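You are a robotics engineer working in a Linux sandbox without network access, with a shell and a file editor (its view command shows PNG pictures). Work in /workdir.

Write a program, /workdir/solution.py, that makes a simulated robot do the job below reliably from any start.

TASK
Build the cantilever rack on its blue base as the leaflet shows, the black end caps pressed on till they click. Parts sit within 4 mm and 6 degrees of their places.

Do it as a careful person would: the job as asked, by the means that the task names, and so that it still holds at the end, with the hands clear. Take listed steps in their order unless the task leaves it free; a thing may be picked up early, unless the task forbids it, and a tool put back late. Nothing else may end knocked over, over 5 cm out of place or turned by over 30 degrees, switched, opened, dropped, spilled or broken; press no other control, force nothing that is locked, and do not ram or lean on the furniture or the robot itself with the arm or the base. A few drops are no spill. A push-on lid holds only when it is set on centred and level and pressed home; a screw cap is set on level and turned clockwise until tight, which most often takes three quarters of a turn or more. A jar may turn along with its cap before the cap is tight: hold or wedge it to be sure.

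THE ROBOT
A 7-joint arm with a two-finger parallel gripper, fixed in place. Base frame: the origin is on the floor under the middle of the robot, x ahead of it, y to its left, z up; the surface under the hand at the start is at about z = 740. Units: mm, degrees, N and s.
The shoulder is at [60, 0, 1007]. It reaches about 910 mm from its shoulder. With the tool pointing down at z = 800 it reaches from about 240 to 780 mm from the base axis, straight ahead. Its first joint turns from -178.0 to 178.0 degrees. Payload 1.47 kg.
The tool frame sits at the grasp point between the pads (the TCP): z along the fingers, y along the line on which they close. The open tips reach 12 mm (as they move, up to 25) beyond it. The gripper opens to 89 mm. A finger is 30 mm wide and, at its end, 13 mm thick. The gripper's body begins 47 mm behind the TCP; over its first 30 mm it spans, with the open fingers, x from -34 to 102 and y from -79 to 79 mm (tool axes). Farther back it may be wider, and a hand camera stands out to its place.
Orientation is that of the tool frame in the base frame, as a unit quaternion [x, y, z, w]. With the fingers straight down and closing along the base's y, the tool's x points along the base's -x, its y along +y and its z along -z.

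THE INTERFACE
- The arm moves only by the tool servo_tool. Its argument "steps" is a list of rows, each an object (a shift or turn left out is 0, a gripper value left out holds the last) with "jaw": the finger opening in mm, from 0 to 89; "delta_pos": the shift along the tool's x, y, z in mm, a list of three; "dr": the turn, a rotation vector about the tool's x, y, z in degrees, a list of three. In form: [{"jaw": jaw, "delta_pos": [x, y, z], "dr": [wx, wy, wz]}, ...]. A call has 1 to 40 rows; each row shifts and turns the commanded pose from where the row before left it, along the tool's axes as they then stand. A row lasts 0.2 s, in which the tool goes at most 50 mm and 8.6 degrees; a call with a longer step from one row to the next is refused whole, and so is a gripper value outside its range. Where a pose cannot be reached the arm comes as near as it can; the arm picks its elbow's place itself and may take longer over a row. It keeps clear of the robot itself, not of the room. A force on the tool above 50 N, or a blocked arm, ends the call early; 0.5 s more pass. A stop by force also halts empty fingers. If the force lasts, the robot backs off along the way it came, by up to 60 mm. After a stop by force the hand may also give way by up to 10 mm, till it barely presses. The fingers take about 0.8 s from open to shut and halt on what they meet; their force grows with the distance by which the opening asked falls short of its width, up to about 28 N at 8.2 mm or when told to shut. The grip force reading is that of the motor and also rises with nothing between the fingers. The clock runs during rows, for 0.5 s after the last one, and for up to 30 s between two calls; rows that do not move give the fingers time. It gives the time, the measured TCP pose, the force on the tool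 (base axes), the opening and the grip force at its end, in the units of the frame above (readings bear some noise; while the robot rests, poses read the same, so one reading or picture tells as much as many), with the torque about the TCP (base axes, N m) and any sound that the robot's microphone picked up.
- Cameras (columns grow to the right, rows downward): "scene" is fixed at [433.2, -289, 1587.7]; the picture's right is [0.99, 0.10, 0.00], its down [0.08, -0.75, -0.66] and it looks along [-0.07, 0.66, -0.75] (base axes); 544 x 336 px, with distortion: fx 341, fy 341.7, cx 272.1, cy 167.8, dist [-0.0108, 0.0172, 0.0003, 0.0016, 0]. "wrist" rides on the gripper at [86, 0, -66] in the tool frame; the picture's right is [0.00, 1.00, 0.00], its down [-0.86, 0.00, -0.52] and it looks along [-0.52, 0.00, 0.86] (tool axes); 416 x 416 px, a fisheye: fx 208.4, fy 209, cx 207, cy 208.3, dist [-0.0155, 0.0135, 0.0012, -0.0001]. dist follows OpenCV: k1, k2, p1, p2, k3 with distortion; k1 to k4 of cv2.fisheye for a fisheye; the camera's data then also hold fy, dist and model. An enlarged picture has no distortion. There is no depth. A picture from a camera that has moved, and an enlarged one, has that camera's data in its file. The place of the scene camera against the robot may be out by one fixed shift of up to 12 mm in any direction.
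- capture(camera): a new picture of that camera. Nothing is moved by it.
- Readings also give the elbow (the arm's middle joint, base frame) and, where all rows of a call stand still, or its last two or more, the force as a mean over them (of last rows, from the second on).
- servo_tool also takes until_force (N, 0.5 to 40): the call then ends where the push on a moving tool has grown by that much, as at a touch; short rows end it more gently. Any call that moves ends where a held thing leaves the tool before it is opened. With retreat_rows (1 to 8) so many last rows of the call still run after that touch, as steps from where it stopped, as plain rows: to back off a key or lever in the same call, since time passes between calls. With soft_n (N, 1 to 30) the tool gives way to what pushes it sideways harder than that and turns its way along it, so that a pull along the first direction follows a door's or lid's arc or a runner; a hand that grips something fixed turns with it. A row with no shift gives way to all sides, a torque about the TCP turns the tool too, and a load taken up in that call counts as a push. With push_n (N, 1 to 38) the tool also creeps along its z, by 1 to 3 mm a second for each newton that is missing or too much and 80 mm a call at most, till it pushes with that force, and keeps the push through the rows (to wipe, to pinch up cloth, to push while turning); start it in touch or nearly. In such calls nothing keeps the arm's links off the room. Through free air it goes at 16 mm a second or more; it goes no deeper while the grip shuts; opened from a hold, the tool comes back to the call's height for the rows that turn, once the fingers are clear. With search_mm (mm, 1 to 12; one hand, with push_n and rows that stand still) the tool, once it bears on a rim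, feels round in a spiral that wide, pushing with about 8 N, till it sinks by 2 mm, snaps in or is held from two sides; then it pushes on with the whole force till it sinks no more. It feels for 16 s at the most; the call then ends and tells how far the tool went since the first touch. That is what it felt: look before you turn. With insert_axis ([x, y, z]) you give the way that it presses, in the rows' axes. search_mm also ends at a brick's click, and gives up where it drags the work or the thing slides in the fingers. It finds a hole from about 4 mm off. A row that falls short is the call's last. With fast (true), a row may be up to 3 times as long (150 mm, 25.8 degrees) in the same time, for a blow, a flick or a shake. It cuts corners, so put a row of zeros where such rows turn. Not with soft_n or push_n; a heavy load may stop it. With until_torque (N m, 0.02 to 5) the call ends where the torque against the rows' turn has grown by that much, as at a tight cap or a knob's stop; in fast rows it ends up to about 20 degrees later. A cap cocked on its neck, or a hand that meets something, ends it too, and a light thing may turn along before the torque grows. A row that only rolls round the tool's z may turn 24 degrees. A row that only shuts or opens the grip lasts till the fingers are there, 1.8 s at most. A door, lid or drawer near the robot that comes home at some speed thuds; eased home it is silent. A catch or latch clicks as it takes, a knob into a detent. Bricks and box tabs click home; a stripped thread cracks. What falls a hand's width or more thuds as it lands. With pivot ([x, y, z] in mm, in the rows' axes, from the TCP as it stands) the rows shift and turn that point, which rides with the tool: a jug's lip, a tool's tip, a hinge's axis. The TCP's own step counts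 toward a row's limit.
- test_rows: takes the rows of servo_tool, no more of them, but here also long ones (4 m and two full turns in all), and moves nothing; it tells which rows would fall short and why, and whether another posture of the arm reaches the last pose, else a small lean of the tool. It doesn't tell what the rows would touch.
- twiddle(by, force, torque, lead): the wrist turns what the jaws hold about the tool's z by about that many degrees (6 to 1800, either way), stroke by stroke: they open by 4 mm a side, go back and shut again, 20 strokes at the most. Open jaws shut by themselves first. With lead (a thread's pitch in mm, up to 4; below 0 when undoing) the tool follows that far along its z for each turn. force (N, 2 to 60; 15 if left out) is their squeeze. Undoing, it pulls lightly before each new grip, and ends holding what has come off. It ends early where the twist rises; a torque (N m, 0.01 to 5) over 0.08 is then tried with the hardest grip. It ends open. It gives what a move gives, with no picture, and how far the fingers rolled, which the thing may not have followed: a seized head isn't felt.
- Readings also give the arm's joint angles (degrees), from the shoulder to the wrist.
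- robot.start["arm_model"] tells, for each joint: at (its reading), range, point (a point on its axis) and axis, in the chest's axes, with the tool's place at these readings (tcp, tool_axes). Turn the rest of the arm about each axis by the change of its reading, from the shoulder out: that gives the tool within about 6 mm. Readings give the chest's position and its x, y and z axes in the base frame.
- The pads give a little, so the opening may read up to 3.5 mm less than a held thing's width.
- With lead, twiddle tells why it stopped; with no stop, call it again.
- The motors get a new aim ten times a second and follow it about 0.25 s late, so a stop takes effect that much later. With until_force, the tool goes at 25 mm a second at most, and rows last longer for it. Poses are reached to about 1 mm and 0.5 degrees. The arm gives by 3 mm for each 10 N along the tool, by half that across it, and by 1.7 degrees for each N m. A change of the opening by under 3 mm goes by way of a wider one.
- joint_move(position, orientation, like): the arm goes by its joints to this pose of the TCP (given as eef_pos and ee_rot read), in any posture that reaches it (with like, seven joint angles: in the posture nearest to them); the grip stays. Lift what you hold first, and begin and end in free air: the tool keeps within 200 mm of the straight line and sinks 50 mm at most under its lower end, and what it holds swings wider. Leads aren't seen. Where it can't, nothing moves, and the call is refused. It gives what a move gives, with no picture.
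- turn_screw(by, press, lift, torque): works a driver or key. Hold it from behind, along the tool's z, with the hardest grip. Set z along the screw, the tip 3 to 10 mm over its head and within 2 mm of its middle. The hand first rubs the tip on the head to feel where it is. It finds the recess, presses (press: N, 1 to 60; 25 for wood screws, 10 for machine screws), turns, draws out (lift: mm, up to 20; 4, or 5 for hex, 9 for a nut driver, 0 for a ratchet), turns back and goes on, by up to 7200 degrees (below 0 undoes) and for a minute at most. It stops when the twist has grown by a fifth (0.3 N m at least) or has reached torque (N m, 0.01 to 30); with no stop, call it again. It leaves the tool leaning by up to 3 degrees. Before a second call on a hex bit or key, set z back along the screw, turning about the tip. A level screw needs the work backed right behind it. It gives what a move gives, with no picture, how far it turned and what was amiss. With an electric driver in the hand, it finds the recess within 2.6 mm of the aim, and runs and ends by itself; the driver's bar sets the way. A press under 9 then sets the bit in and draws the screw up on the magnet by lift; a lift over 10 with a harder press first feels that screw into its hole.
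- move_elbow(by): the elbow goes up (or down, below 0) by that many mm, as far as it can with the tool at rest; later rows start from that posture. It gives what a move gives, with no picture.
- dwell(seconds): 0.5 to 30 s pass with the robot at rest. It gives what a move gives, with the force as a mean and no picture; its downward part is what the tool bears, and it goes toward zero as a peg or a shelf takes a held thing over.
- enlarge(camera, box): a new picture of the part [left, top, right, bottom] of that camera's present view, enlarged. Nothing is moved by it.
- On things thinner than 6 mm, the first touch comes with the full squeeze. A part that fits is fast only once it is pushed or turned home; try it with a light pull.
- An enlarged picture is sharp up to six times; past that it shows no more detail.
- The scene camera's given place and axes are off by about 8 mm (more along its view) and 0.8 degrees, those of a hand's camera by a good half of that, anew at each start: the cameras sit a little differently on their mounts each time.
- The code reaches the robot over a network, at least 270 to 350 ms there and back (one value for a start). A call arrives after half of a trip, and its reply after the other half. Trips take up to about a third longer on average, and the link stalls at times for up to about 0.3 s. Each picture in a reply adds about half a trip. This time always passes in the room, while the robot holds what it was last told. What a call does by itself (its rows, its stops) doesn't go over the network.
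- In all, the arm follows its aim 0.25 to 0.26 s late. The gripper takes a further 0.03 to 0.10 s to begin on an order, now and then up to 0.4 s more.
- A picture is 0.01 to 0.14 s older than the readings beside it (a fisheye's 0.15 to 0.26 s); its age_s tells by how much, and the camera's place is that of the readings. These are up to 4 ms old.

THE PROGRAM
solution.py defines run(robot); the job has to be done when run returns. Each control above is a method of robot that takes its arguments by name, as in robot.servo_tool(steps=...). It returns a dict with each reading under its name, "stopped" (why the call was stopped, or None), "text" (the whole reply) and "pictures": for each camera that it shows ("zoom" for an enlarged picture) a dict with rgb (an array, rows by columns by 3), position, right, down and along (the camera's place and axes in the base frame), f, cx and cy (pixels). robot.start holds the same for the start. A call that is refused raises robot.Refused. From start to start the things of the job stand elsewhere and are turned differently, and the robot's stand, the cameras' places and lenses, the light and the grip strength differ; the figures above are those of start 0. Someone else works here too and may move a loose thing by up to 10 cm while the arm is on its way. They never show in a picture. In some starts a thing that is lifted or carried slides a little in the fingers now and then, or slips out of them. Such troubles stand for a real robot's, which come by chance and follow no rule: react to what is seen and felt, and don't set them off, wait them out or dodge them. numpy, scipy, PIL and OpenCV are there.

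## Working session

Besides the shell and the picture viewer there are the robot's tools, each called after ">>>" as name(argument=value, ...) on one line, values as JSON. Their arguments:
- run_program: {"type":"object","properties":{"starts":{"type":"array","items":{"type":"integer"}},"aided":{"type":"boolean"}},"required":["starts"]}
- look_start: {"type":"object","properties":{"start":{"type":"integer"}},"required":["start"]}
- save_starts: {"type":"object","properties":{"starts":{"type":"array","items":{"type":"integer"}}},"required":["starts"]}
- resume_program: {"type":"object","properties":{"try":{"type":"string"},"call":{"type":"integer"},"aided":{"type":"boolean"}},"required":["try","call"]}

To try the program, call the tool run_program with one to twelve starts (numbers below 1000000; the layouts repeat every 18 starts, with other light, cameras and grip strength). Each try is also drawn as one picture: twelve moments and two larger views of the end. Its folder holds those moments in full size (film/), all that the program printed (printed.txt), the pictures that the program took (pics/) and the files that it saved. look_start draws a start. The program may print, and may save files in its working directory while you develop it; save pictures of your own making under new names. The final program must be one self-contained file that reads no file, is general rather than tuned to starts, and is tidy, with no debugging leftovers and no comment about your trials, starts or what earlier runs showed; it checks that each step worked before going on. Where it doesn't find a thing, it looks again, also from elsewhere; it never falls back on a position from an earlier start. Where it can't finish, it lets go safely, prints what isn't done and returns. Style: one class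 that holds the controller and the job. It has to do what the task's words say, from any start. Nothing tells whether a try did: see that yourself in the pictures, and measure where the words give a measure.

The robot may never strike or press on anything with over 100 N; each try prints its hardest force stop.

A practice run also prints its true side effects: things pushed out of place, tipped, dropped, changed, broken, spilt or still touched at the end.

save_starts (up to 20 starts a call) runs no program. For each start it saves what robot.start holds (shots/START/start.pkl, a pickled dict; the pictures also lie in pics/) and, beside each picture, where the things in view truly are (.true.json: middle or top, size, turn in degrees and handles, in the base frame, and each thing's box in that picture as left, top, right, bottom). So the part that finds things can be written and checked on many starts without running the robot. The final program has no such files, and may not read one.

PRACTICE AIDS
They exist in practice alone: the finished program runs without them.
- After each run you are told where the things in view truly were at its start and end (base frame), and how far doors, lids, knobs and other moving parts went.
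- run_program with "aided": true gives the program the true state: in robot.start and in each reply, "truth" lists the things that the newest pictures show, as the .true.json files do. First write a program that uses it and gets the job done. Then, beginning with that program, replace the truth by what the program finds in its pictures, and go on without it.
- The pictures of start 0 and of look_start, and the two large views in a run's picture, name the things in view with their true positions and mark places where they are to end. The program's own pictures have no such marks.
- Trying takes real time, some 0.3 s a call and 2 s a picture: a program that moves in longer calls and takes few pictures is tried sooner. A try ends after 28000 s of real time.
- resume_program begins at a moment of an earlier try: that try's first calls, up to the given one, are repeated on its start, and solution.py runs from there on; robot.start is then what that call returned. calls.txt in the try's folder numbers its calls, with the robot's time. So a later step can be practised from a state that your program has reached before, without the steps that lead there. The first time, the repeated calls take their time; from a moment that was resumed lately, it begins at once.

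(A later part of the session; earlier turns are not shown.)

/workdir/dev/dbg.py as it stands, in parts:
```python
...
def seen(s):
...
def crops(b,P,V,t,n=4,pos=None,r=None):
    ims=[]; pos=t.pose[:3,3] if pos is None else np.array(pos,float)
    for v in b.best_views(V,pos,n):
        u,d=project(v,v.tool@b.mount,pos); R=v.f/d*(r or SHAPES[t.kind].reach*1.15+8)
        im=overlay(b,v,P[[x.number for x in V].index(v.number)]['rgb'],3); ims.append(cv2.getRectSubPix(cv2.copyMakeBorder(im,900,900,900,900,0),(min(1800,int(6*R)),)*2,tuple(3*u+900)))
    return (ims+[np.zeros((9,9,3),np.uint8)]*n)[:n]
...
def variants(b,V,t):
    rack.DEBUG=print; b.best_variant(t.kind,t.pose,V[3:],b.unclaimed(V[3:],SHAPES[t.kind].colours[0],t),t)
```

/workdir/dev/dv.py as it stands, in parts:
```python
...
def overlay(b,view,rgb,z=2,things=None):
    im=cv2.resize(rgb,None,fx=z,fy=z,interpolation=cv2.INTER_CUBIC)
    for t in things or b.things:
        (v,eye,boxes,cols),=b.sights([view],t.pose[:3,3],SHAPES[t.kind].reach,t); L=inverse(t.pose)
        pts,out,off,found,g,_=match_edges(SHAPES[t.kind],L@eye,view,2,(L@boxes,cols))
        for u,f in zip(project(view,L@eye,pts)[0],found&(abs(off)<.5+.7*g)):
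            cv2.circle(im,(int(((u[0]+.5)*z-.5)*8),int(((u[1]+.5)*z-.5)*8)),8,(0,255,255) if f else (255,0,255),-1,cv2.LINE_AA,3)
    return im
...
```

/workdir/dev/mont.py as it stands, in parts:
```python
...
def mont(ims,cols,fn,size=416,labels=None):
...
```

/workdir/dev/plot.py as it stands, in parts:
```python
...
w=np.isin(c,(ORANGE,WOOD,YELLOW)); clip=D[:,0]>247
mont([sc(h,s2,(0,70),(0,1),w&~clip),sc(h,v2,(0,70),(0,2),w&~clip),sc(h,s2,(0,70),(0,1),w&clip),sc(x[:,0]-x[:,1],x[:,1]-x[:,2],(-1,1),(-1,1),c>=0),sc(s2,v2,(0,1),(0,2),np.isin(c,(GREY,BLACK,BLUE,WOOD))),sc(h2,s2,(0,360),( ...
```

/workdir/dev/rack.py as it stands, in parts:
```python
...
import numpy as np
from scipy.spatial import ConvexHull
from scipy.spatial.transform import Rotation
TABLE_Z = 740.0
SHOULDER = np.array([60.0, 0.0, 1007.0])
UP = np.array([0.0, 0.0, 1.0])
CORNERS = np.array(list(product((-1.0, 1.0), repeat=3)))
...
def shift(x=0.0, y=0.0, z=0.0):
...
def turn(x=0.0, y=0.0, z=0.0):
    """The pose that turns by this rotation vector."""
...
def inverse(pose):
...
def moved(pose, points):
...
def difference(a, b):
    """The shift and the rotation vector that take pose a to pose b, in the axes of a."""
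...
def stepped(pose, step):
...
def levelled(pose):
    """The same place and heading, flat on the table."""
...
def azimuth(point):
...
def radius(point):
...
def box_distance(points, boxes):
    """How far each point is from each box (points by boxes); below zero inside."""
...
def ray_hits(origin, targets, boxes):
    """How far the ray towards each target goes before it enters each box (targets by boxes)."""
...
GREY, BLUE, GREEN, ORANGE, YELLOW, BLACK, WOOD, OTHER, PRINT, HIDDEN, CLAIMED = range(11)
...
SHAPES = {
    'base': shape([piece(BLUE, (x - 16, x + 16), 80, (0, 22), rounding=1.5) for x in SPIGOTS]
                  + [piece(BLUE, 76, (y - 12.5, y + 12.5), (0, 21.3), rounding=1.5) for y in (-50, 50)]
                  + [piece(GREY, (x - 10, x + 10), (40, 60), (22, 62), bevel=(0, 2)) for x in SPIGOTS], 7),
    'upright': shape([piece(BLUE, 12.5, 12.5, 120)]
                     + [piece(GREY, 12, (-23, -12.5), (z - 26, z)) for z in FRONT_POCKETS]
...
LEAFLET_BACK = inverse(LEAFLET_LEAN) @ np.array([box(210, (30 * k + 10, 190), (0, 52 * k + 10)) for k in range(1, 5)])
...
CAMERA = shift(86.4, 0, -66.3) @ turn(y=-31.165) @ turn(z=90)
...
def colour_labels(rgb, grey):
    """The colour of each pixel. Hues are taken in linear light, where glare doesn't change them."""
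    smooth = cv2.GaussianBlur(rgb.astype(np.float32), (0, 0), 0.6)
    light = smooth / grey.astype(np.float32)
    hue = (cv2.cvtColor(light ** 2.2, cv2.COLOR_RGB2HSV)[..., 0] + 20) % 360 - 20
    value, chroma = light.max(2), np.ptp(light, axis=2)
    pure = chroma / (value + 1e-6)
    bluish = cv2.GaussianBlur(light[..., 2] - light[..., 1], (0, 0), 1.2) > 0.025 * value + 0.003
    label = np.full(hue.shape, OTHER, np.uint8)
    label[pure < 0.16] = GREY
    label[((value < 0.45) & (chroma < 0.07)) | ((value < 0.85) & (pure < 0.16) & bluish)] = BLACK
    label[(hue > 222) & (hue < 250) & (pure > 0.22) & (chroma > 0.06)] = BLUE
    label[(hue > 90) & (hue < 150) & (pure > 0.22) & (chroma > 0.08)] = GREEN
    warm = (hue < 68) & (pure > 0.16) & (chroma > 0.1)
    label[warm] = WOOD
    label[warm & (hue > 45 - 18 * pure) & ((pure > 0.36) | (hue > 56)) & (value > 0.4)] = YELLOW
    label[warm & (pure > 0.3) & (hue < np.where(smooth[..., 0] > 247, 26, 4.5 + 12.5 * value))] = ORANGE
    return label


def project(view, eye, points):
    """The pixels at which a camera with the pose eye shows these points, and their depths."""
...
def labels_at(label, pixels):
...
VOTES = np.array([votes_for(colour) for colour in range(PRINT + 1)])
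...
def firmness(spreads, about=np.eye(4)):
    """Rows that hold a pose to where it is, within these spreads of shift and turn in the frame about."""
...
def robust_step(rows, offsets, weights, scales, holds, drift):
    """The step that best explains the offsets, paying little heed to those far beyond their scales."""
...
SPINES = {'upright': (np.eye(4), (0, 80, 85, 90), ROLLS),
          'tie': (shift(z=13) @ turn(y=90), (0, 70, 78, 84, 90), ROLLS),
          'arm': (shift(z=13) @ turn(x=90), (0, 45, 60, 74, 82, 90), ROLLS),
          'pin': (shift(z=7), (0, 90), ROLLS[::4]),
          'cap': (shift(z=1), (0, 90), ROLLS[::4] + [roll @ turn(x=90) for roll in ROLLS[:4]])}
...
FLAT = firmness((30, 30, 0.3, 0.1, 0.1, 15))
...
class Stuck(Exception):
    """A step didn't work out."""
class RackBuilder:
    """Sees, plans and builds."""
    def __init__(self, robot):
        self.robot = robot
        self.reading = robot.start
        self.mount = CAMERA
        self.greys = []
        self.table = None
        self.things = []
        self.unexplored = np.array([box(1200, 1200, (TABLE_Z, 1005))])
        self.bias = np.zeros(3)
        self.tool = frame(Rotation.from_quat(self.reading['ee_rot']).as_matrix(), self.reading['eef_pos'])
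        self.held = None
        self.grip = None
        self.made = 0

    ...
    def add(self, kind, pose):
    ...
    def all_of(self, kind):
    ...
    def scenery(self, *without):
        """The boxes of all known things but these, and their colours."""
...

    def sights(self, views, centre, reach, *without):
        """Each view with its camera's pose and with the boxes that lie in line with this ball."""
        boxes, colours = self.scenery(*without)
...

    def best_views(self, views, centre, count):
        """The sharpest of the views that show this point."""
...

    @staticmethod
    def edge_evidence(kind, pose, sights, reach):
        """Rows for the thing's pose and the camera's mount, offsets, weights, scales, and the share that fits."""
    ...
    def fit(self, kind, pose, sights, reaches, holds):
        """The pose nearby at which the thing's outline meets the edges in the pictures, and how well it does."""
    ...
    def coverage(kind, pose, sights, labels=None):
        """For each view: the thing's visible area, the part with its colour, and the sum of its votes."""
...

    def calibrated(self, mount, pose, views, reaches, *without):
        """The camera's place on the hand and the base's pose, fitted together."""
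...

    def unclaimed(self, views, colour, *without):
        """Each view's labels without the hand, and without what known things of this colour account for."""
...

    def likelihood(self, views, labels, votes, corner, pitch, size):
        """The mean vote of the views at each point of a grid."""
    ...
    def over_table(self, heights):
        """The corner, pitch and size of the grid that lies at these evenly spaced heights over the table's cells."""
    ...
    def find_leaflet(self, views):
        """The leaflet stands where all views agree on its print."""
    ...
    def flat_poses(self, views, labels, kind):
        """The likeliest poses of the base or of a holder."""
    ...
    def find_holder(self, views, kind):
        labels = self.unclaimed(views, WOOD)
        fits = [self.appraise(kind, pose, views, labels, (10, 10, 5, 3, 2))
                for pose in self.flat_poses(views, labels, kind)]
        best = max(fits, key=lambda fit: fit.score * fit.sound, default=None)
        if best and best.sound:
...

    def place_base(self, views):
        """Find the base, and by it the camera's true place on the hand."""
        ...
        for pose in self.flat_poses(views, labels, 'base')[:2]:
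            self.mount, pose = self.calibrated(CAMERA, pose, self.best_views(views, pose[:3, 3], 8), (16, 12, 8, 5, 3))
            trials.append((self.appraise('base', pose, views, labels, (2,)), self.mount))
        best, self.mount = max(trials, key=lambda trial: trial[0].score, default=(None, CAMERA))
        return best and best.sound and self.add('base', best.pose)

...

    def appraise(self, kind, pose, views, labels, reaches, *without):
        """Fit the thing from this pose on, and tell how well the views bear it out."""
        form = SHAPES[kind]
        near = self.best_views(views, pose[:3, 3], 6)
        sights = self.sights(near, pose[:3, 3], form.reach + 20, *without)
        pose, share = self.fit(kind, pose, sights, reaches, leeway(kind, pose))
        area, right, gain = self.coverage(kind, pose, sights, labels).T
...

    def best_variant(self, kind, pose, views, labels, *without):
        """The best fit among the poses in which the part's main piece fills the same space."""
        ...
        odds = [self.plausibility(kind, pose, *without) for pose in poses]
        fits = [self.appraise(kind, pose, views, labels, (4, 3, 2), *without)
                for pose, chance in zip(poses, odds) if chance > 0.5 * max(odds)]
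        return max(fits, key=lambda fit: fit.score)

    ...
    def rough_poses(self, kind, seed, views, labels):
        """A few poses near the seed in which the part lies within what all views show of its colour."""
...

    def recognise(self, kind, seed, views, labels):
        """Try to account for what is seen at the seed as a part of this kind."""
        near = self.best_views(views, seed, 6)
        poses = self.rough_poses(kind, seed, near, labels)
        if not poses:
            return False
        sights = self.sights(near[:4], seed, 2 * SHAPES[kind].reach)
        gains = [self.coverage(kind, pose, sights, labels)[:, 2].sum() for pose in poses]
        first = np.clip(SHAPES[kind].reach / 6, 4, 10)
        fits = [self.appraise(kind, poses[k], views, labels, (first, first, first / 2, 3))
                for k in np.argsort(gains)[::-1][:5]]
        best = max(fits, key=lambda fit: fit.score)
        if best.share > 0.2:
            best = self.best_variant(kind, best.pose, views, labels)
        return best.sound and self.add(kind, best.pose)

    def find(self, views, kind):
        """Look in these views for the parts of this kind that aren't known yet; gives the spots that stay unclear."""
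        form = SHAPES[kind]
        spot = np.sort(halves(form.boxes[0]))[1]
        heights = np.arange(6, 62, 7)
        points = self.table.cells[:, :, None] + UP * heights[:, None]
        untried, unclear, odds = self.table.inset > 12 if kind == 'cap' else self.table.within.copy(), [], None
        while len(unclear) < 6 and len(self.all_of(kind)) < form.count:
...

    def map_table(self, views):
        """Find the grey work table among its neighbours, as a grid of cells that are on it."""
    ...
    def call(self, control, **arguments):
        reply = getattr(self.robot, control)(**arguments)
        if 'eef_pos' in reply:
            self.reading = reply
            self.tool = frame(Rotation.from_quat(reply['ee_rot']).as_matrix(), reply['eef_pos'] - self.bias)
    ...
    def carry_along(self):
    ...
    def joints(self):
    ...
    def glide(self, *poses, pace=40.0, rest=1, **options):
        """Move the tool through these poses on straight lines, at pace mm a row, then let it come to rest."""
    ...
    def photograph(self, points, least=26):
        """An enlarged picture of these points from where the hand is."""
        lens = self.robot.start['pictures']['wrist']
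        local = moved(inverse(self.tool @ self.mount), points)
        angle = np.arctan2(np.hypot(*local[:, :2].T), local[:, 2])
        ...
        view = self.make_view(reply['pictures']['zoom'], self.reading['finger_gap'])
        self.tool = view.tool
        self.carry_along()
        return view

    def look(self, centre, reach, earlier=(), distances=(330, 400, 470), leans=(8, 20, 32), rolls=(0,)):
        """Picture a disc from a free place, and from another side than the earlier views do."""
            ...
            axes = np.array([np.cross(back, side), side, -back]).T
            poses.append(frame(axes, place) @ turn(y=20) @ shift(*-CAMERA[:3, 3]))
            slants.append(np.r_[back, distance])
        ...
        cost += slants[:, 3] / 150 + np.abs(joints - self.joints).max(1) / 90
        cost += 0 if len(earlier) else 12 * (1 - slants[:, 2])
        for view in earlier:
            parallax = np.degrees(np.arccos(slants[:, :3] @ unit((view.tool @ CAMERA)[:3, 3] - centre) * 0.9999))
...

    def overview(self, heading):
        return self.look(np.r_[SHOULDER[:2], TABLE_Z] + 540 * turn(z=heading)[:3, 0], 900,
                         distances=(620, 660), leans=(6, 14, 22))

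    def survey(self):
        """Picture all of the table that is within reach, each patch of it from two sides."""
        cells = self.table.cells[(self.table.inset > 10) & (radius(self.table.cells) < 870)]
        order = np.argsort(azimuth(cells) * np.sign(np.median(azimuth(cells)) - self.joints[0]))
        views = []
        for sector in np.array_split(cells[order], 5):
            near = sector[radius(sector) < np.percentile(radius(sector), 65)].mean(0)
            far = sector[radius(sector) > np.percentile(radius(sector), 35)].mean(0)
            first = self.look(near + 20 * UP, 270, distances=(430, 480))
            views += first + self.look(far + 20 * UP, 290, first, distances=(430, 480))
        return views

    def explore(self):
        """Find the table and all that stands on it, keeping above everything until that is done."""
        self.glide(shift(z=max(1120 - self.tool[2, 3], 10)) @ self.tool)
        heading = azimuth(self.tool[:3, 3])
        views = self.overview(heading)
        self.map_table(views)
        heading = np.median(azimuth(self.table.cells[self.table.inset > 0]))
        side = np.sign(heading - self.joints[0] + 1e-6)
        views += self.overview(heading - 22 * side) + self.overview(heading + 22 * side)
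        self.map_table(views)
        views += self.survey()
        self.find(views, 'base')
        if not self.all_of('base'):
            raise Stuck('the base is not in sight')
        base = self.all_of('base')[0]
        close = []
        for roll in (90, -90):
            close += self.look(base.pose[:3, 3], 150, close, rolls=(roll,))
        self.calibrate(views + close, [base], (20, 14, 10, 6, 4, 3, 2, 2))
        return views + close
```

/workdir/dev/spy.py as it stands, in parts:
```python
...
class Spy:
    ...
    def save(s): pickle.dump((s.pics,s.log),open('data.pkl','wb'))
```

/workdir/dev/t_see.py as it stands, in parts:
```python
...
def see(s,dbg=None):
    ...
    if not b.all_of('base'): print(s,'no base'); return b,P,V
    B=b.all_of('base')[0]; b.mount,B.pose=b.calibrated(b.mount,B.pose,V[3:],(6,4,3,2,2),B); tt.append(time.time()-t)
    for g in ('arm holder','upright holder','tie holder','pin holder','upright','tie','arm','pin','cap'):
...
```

```bash
cd /workdir/dev; python3 - <<'E'
s=open('src/g_see.py').read()
s=s.replace("""        fits = [self.appraise(kind, pose, views, labels, (10, 10, 5, 3, 2))
                for pose in self.flat_poses(views, labels, kind)]
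""","""        poses = self.flat_poses(views, labels, kind)
        fits = [self.appraise(kind, pose, self.sights(views, kind, pose), labels, (10, 10, 5, 3, 2)) for pose in poses]
""")
s=s.replace("""            self.mount, pose = self.calibrated(CAMERA, pose, self.best_views(views, pose[:3, 3], 8), (16, 12, 8, 5, 3))
            trials.append((self.appraise('base', pose, views, labels, (2,)), self.mount))
""","""            self.mount = CAMERA
            pose = self.calibrate(pose, views, (16, 12, 8, 5, 3))
            trials.append((self.appraise('base', pose, self.sights(views, 'base', pose), labels, (2,)), self.mount))
""")
a=s.index('    def calibrated'); b=s.index('    def unclaimed')
s=s[:a]+'''    def calibrate(self, pose, views, reaches):
        """Fit the camera's place on the hand together with the base's pose, and give that pose."""
        holds = np.kron(np.eye(2), FLAT)
        holds[6:, 6:] = firmness((5, 5, 9, 0.5, 0.5, 0.5))
        for reach in reaches:
            sights = self.sights(views, 'base', pose, *self.all_of('base'), count=12)
            table = self.edge_evidence('base', pose, sights, reach)[0]
            drift = np.r_[difference(levelled(pose), pose), difference(CAMERA, self.mount)]
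            step = robust_step(table[:, :12], *table[:, 12:].T, holds, drift)
            self.mount, pose = stepped(self.mount, step[6:]), stepped(pose, step[:6])
        return pose

'''+s[b:]
a=s.index('    def sights('); b=s.index('    @staticmethod\n    def edge_evidence')
s=s[:a]+'''    def best_views(self, views, points, count):
        """The views that show the most of these points, and the most sharply."""
        merits = []
        for view in views:
            eye = view.tool @ self.mount
            pixels, depth = project(view, eye, points)
            shown = (labels_at(view.label, pixels) != HIDDEN) & np.isinf(ray_hits(eye[:3, 3], points, view.hand)).all(1)
            merits.append(shown.mean() * np.sqrt(view.f / depth.mean()))
        return [views[k] for k in np.argsort(merits)[::-1][:count] if merits[k] > 0]

    def sights(self, views, kind, pose, *without, count=6):
        """The best views of a thing, each with its camera's pose and the other boxes that lie in line with it."""
        boxes, colours = self.scenery(*without)
        result = []
        for view in self.best_views(views, moved(pose, SHAPES[kind].inside[:12]), count):
            eye = view.tool @ self.mount
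            every = np.concatenate([boxes, view.hand])
            line = eye[:3, 3] + np.linspace(0.1, 1.2, 12)[:, None] * (pose[:3, 3] - eye[:3, 3])
            near = box_distance(line, every).min(0) < SHAPES[kind].reach + 45
            result.append((view, eye, every[near], np.r_[colours, [BLACK] * len(view.hand)][near]))
        return result

'''+s[b:]
s=s.replace("def appraise(self, kind, pose, views, labels, reaches, *without):","def appraise(self, kind, pose, sights, labels, reaches, *without):")
s=s.replace("""        near = self.best_views(views, pose[:3, 3], 6)
        sights = self.sights(near, pose[:3, 3], form.reach + 20, *without)
""","")
s=s.replace("def best_variant(self, kind, pose, views, labels, *without):","def best_variant(self, kind, pose, sights, labels, *without):")
s=s.replace("""        fits = [self.appraise(kind, pose, views, labels, (4, 3, 2), *without)
""","""        fits = [self.appraise(kind, pose, sights, labels, (4, 3, 2), *without)
""")
a=s.index('    def recognise'); b=s.index('    def find(self')
s=s[:a]+'''    def recognise(self, kind, seed, views, labels):
        """Try to account for what is seen at the seed as a part of this kind."""
        form, (spine, _, variants) = SHAPES[kind], SPINES[kind]
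        near = self.best_views(views, seed + min(form.reach / 2, 20) * CORNERS, 6)
        poses = self.rough_poses(kind, seed, near, labels)
        if not poses:
            return False
        first = np.clip(form.reach / 6, 4, 10)
        sights = self.sights(views, kind, poses[0])
        for slide in (True, False):
            gains = [self.coverage(kind, pose, sights[:4], labels)[:, 2].sum() for pose in poses]
            fits = [self.appraise(kind, poses[k], sights, labels, (first, first, first / 2, 3))
                    for k in np.argsort(gains)[::-1][:5 if slide else 3]]
            best = max(fits, key=lambda fit: fit.score)
            if not slide or form.reach < 100:
                break
            poses = [best.pose @ spine @ shift(z=z) @ variant @ inverse(spine)
                     for z in range(-72, 73, 8) for variant in variants]
        if best.share > 0.2:
            best = self.best_variant(kind, best.pose, self.sights(views, kind, best.pose), labels)
        return best.sound and self.add(kind, best.pose)

'''+s[b:]
open('src/g_see.py','w').write(s)
s=open('src/d_vision.py').read()
s=s.replace("(pure > 0.22) & (chroma > 0.06)] = BLUE","(pure > 0.24) & (chroma > 0.055)] = BLUE").replace("(pure > 0.22) & (chroma > 0.08)] = GREEN","(pure > 0.22) & (chroma > 0.04)] = GREEN")
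open('src/d_vision.py','w').write(s)

s=open('src/h_move.py').read()
s=s.replace('''        lens = self.robot.start['pictures']['wrist']
''','''        if not self.resting:
            self.call('dwell', seconds=0.5)
        lens = self.robot.start['pictures']['wrist']
''')
s=s.replace('''        self.tool = view.tool
        self.carry_along()
        return view
''','''        self.bias += 0.3 * (self.tool - view.tool)[:3, 3]
        self.tool = view.tool
        self.carry_along()
        self.views.append(view)
        return view
''')
s=s.replace("""        reply = getattr(self.robot, control)(**arguments)
""","""        reply = getattr(self.robot, control)(**arguments)
        self.resting = control in ('dwell', 'enlarge')
""")
s=s.replace("distances=(330, 400, 470), leans=(8, 20, 32), rolls=(0,)):","distances=(300, 380, 460), leans=(12, 24, 36), rolls=(0,)):")
s=s.replace("@ turn(y=20) @ shift(*-CAMERA[:3, 3]))","@ turn(y=min(20, 2500 / reach + 3)) @ shift(*-CAMERA[:3, 3]))")
s=s.replace("        cost += 0 if len(earlier) else 12 * (1 - slants[:, 2])\n","        cost += 2 * (slants[:, 2] > np.cos(np.radians(min(leans) + 1)))\n")
a=s.index('    def overview')
s=s[:a]+'''    def overview(self, heading):
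        return self.look(np.r_[SHOULDER[:2], TABLE_Z] + 540 * turn(z=heading)[:3, 0], 900,
                         distances=(620, 660), leans=(6, 14, 22))

    def survey(self, sides):
        """Picture the table patch by patch from so many sides each, most closely where things lie."""
        bare = self.likelihood(self.views, self.unclaimed(self.views, GREY), VOTES[GREY], *self.over_table([10]))
        cells = self.table.cells.reshape(-1, 3)
        hidden = box_distance(cells, self.all_of('leaflet')[0].pose @ LEAFLET_BACK).min(1) < 40
        busy = cv2.blur(np.float32(bare[..., 0] < 0.15), (15, 15)).ravel() * (self.table.inset.ravel() > 15) > 0.02
        usable = (self.table.inset.ravel() > 0) & ~hidden & (radius(cells) < 900)
        cells = cells[usable & (busy | (np.arange(len(cells)) % 7 == 0))]
        centres, patches = kmeans2(cells, 6, minit='++', seed=self.made)
        order = np.argsort(azimuth(centres) * np.sign(azimuth(self.table.middle) - self.joints[0] + 0.01))
        for k in order:
            reach = np.percentile(np.linalg.norm(cells[patches == k] - centres[k], axis=1), 97) + 60
            self.look_round(centres[k] + 30 * UP, reach, sides, distances=(420, 500))

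    def look_round(self, centre, reach, sides, **options):
        views = []
        for _ in range(sides):
            views += self.look(centre, reach, views, **options)
        return views

    def explore(self):
        """Find the table and all that stands on it, keeping above everything until that is done."""
        self.glide(shift(z=max(1120 - self.tool[2, 3], 10)) @ self.tool)
        for swing in (0, -22, 22):
            heading = azimuth(self.table.middle if swing else self.tool[:3, 3])
            self.overview(heading + swing * np.sign(heading - self.joints[0] + 0.01 if swing < 0 else 1))
            self.map_table(self.views)
        self.find_leaflet(self.views)
        wide = len(self.views)
        for _ in range(3):
            self.survey(3)
            self.find_leaflet(self.views)
            base = self.place_base(self.views[wide:])
            if base:
                break
        else:
            raise Stuck('the base is not in sight')
        close = []
        for roll in (90, -90):
            close += self.look(base.pose[:3, 3], 150, close, distances=(380, 460), rolls=(roll,))
        base.pose = self.calibrate(base.pose, self.views[wide:], (6, 4, 3, 2, 2))
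        self.map_table(self.views)
        del self.views[:wide]
'''
s=s.replace("""        for swing in (0, -22, 22):
            heading = azimuth(self.table.middle if swing else self.tool[:3, 3])
            self.overview(heading + swing * np.sign(heading - self.joints[0] + 0.01 if swing < 0 else 1))
            self.map_table(self.views)
""","""        self.overview(azimuth(self.tool[:3, 3]))
        self.map_table(self.views)
        for heading in sorted(azimuth(self.table.middle) + (-22, 22), key=lambda angle: abs(angle - self.joints[0])):
            self.overview(heading)
        self.map_table(self.views)
""")
open('src/h_move.py','w').write(s)
s=open('src/f_class.py').read().replace("        self.things = []\n","        self.things = []\n        self.views = []\n        self.resting = False\n"); open('src/f_class.py','w').write(s)
s=open('src/a_geometry.py').read().replace("from scipy.spatial import","from scipy.cluster.vq import kmeans2\nfrom scipy.spatial import",1); open('src/a_geometry.py','w').write(s)
s=open('t_see.py').read().replace("b.mount,B.pose=b.calibrated(b.mount,B.pose,V[3:],(6,4,3,2,2),B)","B.pose=b.calibrate(B.pose,V[3:],(6,4,3,2,2)); b.map_table(V)").replace("V[:13]","V[:21]").replace("V[3:13]","V[3:21]"); open('t_see.py','w').write(s)
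s=open('dv.py').read().replace("(v,eye,boxes,cols),=b.sights([view],t.pose[:3,3],SHAPES[t.kind].reach,t); L=inverse(t.pose)","S=b.sights([view],t.kind,t.pose,t); L=inverse(t.pose)\n        if not S: continue\n        (v,eye,boxes,cols),=S"); open('dv.py','w').write(s)
s=open('dbg.py').read().replace("b.best_views(V,pos,n)","b.best_views(V,pos[None],n)").replace("t.pose,V[3:],b.uncl","t.pose,b.sights(V[3:],t.kind,t.pose,t),b.uncl"); open('dbg.py','w').write(s)
E
python3 build.py; export OMP_NUM_THREADS=1 OPENBLAS_NUM_THREADS=1; time python3 t_see.py 52 55 57 62 2>&1 | tail -30
cat > /workdir/solution.py <<'E'
import sys,os; sys.path.insert(0,'/workdir/dev')
from rack import *
from spy import *
def run(robot):
    s=Spy(robot); b=RackBuilder(s)
    try: b.explore()
    except Exception: traceback.print_exc(file=sys.stdout)
    s.save(); print(len(s.pics),'real %d cpu %d'%(time.time()-s.t0,time.process_time()-s.c0),b.bias)
E
```

```text
52 [-2.5 -2.9  4.3  0.  -0.   0.1] 24 {} [] [(94, 225, 742, 90), (248, 286, 749, 0)]
55 [ 1.8  0.2 10.3  0.2  0.2  0.1] 25 {} [] [(753, 18, 750, 29), (812, 294, 746, 0)]
57 [ 1.3  0.1  1.7 -0.6  0.   0.2] 36 {'cap': 1} ['arm@[-37, 335, 749] d2 a10'] [(476, 386, 749, 0)]
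62 [-1.2  0.2 -0.2 -0.   0.1 -0.2] 36 {'cap': 2} [] []
real	1m6.065s
user	1m56.901s
sys	0m1.260s
```

>>> run_program(starts=[63,64,65,66])

```text
start 63: the program ran to its end; ended at 124 s after 72 calls; force stops 0; side effects: none; picture: runs/013_start63/film.png
truly, at the start (base frame, mm): blue rack base middle [312.0, 279.0, 771.0], turned 44.0 degrees; blue upright middle [420.0, 190.0, 860.0], turned 157.0 degrees; blue upright middle [752.0, 353.0, 763.0], turned 137.0 degrees; orange arm middle [112.0, 417.0, 755.0], turned 136.0 degrees; yellow stop pin middle [584.0, 57.0, 759.0], turned 31.0 degrees; orange arm middle [231.0, 487.0, 755.0], turned -132.0 degrees; yellow stop pin middle [510.0, -29.0, 759.0], turned 83.0 degrees; orange arm middle [199.0, 354.0, 750.0], turned 111.0 degrees; yellow stop pin middle [648.0, 24.0, 759.0], turned -143.0 degrees; orange arm middle [223.0, 706.0, 750.0], turned 22.0 degrees; yellow stop pin middle [534.0, 271.0, 759.0], turned 150.0 degrees; orange arm middle [172.0, 603.0, 759.0], turned 131.0 degrees; yellow stop pin middle [681.0, 53.0, 759.0], turned 10.0 degrees; orange arm middle [292.0, 551.0, 759.0], turned 148.0 degrees; yellow stop pin middle [328.0, 445.0, 759.0], turned -126.0 degrees; green back tie middle [431.0, 403.0, 762.0], turned -45.0 degrees
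truly, at the end (base frame, mm): blue rack base middle [312.0, 279.0, 771.0], turned 44.0 degrees; blue upright middle [420.0, 190.0, 860.0], turned 157.0 degrees; blue upright middle [752.0, 353.0, 763.0], turned 137.0 degrees; orange arm middle [112.0, 417.0, 755.0], turned 136.0 degrees; yellow stop pin middle [584.0, 57.0, 759.0], turned 31.0 degrees; orange arm middle [231.0, 487.0, 755.0], turned -132.0 degrees; yellow stop pin middle [510.0, -29.0, 759.0], turned 83.0 degrees; orange arm middle [199.0, 354.0, 750.0], turned 111.0 degrees; yellow stop pin middle [648.0, 24.0, 759.0], turned -143.0 degrees; orange arm middle [223.0, 706.0, 750.0], turned 22.0 degrees; yellow stop pin middle [534.0, 271.0, 759.0], turned 150.0 degrees; orange arm middle [172.0, 603.0, 759.0], turned 131.0 degrees; yellow stop pin middle [681.0, 53.0, 759.0], turned 10.0 degrees; orange arm middle [292.0, 551.0, 759.0], turned 148.0 degrees; yellow stop pin middle [328.0, 445.0, 759.0], turned -126.0 degrees; green back tie middle [431.0, 403.0, 762.0], turned -45.0 degrees
23 real 133 cpu 19 [ 0.17659728 -0.4875097  -0.04445477]

start 64: the program ran to its end; ended at 119 s after 71 calls; force stops 0; side effects: none; picture: runs/013_start64/film.png
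truly, at the start (base frame, mm): blue rack base middle [403.0, 304.0, 771.0], turned -45.0 degrees; blue upright middle [656.0, 102.0, 860.0], turned 112.0 degrees; blue upright middle [693.0, 396.0, 860.0], turned 97.0 degrees; orange arm middle [119.0, 461.0, 770.0], turned 152.0 degrees; yellow stop pin middle [731.0, 38.0, 759.0], turned -105.0 degrees; orange arm middle [137.0, 601.0, 750.0], turned 53.0 degrees; yellow stop pin middle [703.0, 11.0, 759.0], turned 6.0 degrees; orange arm middle [242.0, 436.0, 759.0], turned 147.0 degrees; yellow stop pin middle [318.0, 212.0, 759.0], turned -103.0 degrees; orange arm middle [289.0, 625.0, 770.0], turned -7.0 degrees; yellow stop pin middle [474.0, 76.0, 759.0], turned 82.0 degrees; orange arm middle [632.0, 481.0, 750.0], turned 11.0 degrees; yellow stop pin middle [441.0, 125.0, 759.0], turned 162.0 degrees; orange arm middle [53.0, 541.0, 750.0], turned -129.0 degrees; yellow stop pin middle [396.0, 137.0, 759.0], turned -84.0 degrees; green back tie middle [479.0, 409.0, 762.0], turned -50.0 degrees
truly, at the end (base frame, mm): blue rack base middle [403.0, 304.0, 771.0], turned -45.0 degrees; blue upright middle [656.0, 102.0, 860.0], turned 112.0 degrees; blue upright middle [693.0, 396.0, 860.0], turned 97.0 degrees; orange arm middle [119.0, 461.0, 770.0], turned 152.0 degrees; yellow stop pin middle [731.0, 38.0, 759.0], turned -105.0 degrees; orange arm middle [137.0, 601.0, 750.0], turned 53.0 degrees; yellow stop pin middle [703.0, 11.0, 759.0], turned 6.0 degrees; orange arm middle [242.0, 436.0, 759.0], turned 147.0 degrees; yellow stop pin middle [318.0, 212.0, 759.0], turned -103.0 degrees; orange arm middle [289.0, 625.0, 770.0], turned -7.0 degrees; yellow stop pin middle [474.0, 76.0, 759.0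], turned 82.0 degrees; orange arm middle [632.0, 481.0, 750.0], turned 11.0 degrees; yellow stop pin middle [441.0, 125.0, 759.0], turned 162.0 degrees; orange arm middle [53.0, 541.0, 750.0], turned -129.0 degrees; yellow stop pin middle [396.0, 137.0, 759.0], turned -84.0 degrees; green back tie middle [479.0, 409.0, 762.0], turned -50.0 degrees
23 real 132 cpu 20 [-0.11274745 -0.50283365 -0.04626065]

start 65: the program ran to its end; ended at 129 s after 75 calls; force stops 0; side effects: none; picture: runs/013_start65/film.png
truly, at the start (base frame, mm): blue rack base middle [350.0, -270.0, 771.0], turned -90.0 degrees; blue upright middle [447.0, -416.0, 860.0], turned -9.0 degrees; blue upright middle [661.0, -377.0, 764.0], turned 179.0 degrees; orange arm middle [498.0, -138.0, 760.0], turned -72.0 degrees; yellow stop pin middle [236.0, -619.0, 759.0], turned -164.0 degrees; orange arm middle [217.0, -136.0, 750.0], turned -8.0 degrees; yellow stop pin middle [475.0, -658.0, 759.0], turned -12.0 degrees; orange arm middle [281.0, -87.0, 759.0], turned 71.0 degrees; yellow stop pin middle [239.0, -653.0, 759.0], turned -21.0 degrees; orange arm middle [470.0, 51.0, 770.0], turned 51.0 degrees; yellow stop pin middle [495.0, -418.0, 759.0], turned -163.0 degrees; orange arm middle [356.0, 96.0, 750.0], turned -87.0 degrees; yellow stop pin middle [239.0, -358.0, 759.0], turned 144.0 degrees; orange arm middle [516.0, -90.0, 771.0], turned -99.0 degrees; yellow stop pin middle [412.0, -573.0, 759.0], turned -170.0 degrees; green back tie middle [478.0, -269.0, 762.0], turned -95.0 degrees
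truly, at the end (base frame, mm): blue rack base middle [350.0, -270.0, 771.0], turned -90.0 degrees; blue upright middle [447.0, -416.0, 860.0], turned -9.0 degrees; blue upright middle [661.0, -377.0, 764.0], turned 179.0 degrees; orange arm middle [498.0, -138.0, 760.0], turned -72.0 degrees; yellow stop pin middle [236.0, -619.0, 759.0], turned -164.0 degrees; orange arm middle [217.0, -136.0, 750.0], turned -8.0 degrees; yellow stop pin middle [475.0, -658.0, 759.0], turned -12.0 degrees; orange arm middle [281.0, -87.0, 759.0], turned 71.0 degrees; yellow stop pin middle [239.0, -653.0, 759.0], turned -21.0 degrees; orange arm middle [470.0, 51.0, 770.0], turned 51.0 degrees; yellow stop pin middle [495.0, -418.0, 759.0], turned -163.0 degrees; orange arm middle [356.0, 96.0, 750.0], turned -87.0 degrees; yellow stop pin middle [239.0, -358.0, 759.0], turned 144.0 degrees; orange arm middle [516.0, -90.0, 771.0], turned -99.0 degrees; yellow stop pin middle [412.0, -573.0, 759.0], turned -170.0 degrees; green back tie middle [478.0, -269.0, 762.0], turned -95.0 degrees
23 real 130 cpu 16 [ 0.1751411   0.57050045 -0.07836525]

start 66: the program ran to its end; ended at 118 s after 70 calls; force stops 0; side effects: none; picture: runs/013_start66/film.png
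truly, at the start (base frame, mm): blue rack base middle [199.0, 375.0, 771.0], turned 3.0 degrees; blue upright middle [389.0, 578.0, 878.0], turned 77.0 degrees; blue upright middle [565.0, 540.0, 860.0], turned -73.0 degrees; orange arm middle [-120.0, 305.0, 756.0], turned 92.0 degrees; yellow stop pin middle [428.0, 324.0, 759.0], turned -28.0 degrees; orange arm middle [0.0, 298.0, 750.0], turned 99.0 degrees; yellow stop pin middle [379.0, 286.0, 759.0], turned 128.0 degrees; orange arm middle [-147.0, 538.0, 758.0], turned -90.0 degrees; yellow stop pin middle [537.0, 434.0, 759.0], turned -103.0 degrees; orange arm middle [-195.0, 423.0, 750.0], turned -7.0 degrees; yellow stop pin middle [362.0, 646.0, 759.0], turned 2.0 degrees; orange arm middle [-75.0, 529.0, 774.0], turned 0.0 degrees; yellow stop pin middle [503.0, 449.0, 759.0], turned -65.0 degrees; orange arm middle [47.0, 436.0, 750.0], turned 16.0 degrees; yellow stop pin middle [132.0, 255.0, 759.0], turned -56.0 degrees; green back tie middle [158.0, 559.0, 762.0], turned 166.0 degrees
truly, at the end (base frame, mm): blue rack base middle [199.0, 375.0, 771.0], turned 3.0 degrees; blue upright middle [389.0, 578.0, 878.0], turned 77.0 degrees; blue upright middle [565.0, 540.0, 860.0], turned -73.0 degrees; orange arm middle [-120.0, 305.0, 756.0], turned 92.0 degrees; yellow stop pin middle [428.0, 324.0, 759.0], turned -28.0 degrees; orange arm middle [0.0, 298.0, 750.0], turned 99.0 degrees; yellow stop pin middle [379.0, 286.0, 759.0], turned 128.0 degrees; orange arm middle [-147.0, 538.0, 758.0], turned -90.0 degrees; yellow stop pin middle [537.0, 434.0, 759.0], turned -103.0 degrees; orange arm middle [-195.0, 423.0, 750.0], turned -7.0 degrees; yellow stop pin middle [362.0, 646.0, 759.0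], turned 2.0 degrees; orange arm middle [-75.0, 529.0, 774.0], turned 0.0 degrees; yellow stop pin middle [503.0, 449.0, 759.0], turned -65.0 degrees; orange arm middle [47.0, 436.0, 750.0], turned 16.0 degrees; yellow stop pin middle [132.0, 255.0, 759.0], turned -56.0 degrees; green back tie middle [158.0, 559.0, 762.0], turned 166.0 degrees
23 real 127 cpu 16 [-0.42219264 -0.24621124 -0.03309011]
```

```bash
cd /workdir/dev; export OMP_NUM_THREADS=1 OPENBLAS_NUM_THREADS=1; python3 t_see.py 63 64 65 66 2>&1 | tail; python3 - <<'E'
from dbg import *
b,P,V=seen(64); b.things=[t for t in b.things if t.kind!='cap']; b.map_table(V); rack.DEBUG=print; print(b.find(V[3:],'cap'))
mont([overlay(b,v,p['rgb']) for v,p in zip(V[3:],P[3:])],5,'/tmp/a.png',380)
E
```

```text
64 [-5.8  5.7  1.2  0.  -0.1 -0.2] 42 {'cap': 2} ['tie@[501, 475, 762] d1 a180'] []
63 [-1.   1.6 -7.5  0.3 -0.1 -0.2] 46 {'cap': 1} [] [(606, 336, 749, 29)]
65 [ 1.5 -1.9  5.8 -0.4 -0.3  0.1] 34 {} ['tie@[622, -388, 760] d17 a86'] [(375, -669, 748, 0), (311, -728, 748, 0)]
66 [ 0.7  2.6 10.2  0.5 -0.1  0.3] 35 {'cap': 2} [] []
cap [1152.44  297.58  781.12] [ 0. -0. -1.] 0.1 4 1.0 0.5 181
cap [1139.65  304.68  785.78] [0. 0. 1.] 0.09 4 0.99 0.5 230
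cap [1145.14  294.56  789.29] [ 0.  0. -1.] 0.11 4 0.96 0.5 179
cap [1140.3   294.98  789.88] [ 0. -0.  1.] 0.1 4 0.98 0.5 256
cap [1135.87  315.69  779.8 ] [ 0. -0. -1.] 0.13 4 0.98 0.5 190
cap [974.16 452.11 802.22] [ 0.  0. -1.] 0.05 5 1.0 0.5 178
cap [970.5  449.91 811.62] [-0. -0. -1.] 0.01 5 1.0 0.5 131
cap [961.8  443.23 821.13] [ 0.  0. -1.] 0.05 5 1.0 0.5 178
cap [961.02 445.61 822.39] [-0.  0. -1.] 0.02 5 1.0 0.5 151
cap [967.62 446.98 811.77] [0. 0. 1.] 0.03 5 0.99 0.5 208
cap [844.16 560.06 821.76] [ 0.  0. -1.] 0.04 6 1.0 0.5 184
cap [849.19 548.8  827.25] [ 0.  0. -1.] 0.04 6 1.0 0.5 185
cap [845.17 558.15 814.16] [-0. -0. -1.] 0.03 6 0.95 0.5 180
cap [850.01 562.85 820.82] [ 0. -0.  1.] 0.02 5 1.0 0.5 224
cap [851.03 557.1  818.27] [ 0. -0. -1.] 0.05 6 1.0 0.5 198
cap [876.9  523.54 825.03] [ 0.  0. -1.] 0.04 6 1.0 0.5 185
cap [878.59 533.11 815.17] [ 0.  0. -1.] 0.03 6 1.0 0.5 190
cap [880.42 524.67 818.16] [ 0. -0.  1.] 0.07 6 1.0 0.5 317
cap [870.48 507.49 832.19] [-0.  0. -1.] 0.02 6 0.93 0.5 155
cap [879.   531.77 813.3 ] [ 0. -0.  1.] 0.06 6 1.0 0.5 317
cap [935.7  470.91 819.57] [ 0.  0. -1.] 0.04 5 1.0 0.5 179
cap [938.47 460.4  826.5 ] [ 0.  0. -1.] 0.04 5 1.0 0.5 179
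cap [936.84 472.63 817.05] [-0.  0. -1.] 0.02 5 1.0 0.5 141
cap [938.7  475.25 813.24] [ 0.  0. -1.] 0.05 5 1.0 0.5 187
cap [932.98 463.33 819.27] [-0. -0. -1.] 0.02 5 0.94 0.5 145
cap [896.57 498.23 830.09] [ 0.  0. -1.] 0.05 5 1.0 0.5 180
cap [915.01 509.25 798.18] [-0. -0. -1.] 0.02 5 0.97 0.5 151
cap [905.23 501.81 819.98] [-0.  0. -1.] 0.02 5 1.0 0.5 142
cap [907.92 497.08 818.28] [ 0. -0.  1.] 0.08 5 1.0 0.5 303
cap [904.09 481.76 826.25] [-0. -0. -1.] 0.03 5 0.92 0.5 150
[array([1134.,  288.,  795.]), array([996., 432., 795.]), array([876., 552., 795.]), array([906., 522., 795.]), array([966., 462., 795.]), array([936., 492., 795.])]
```

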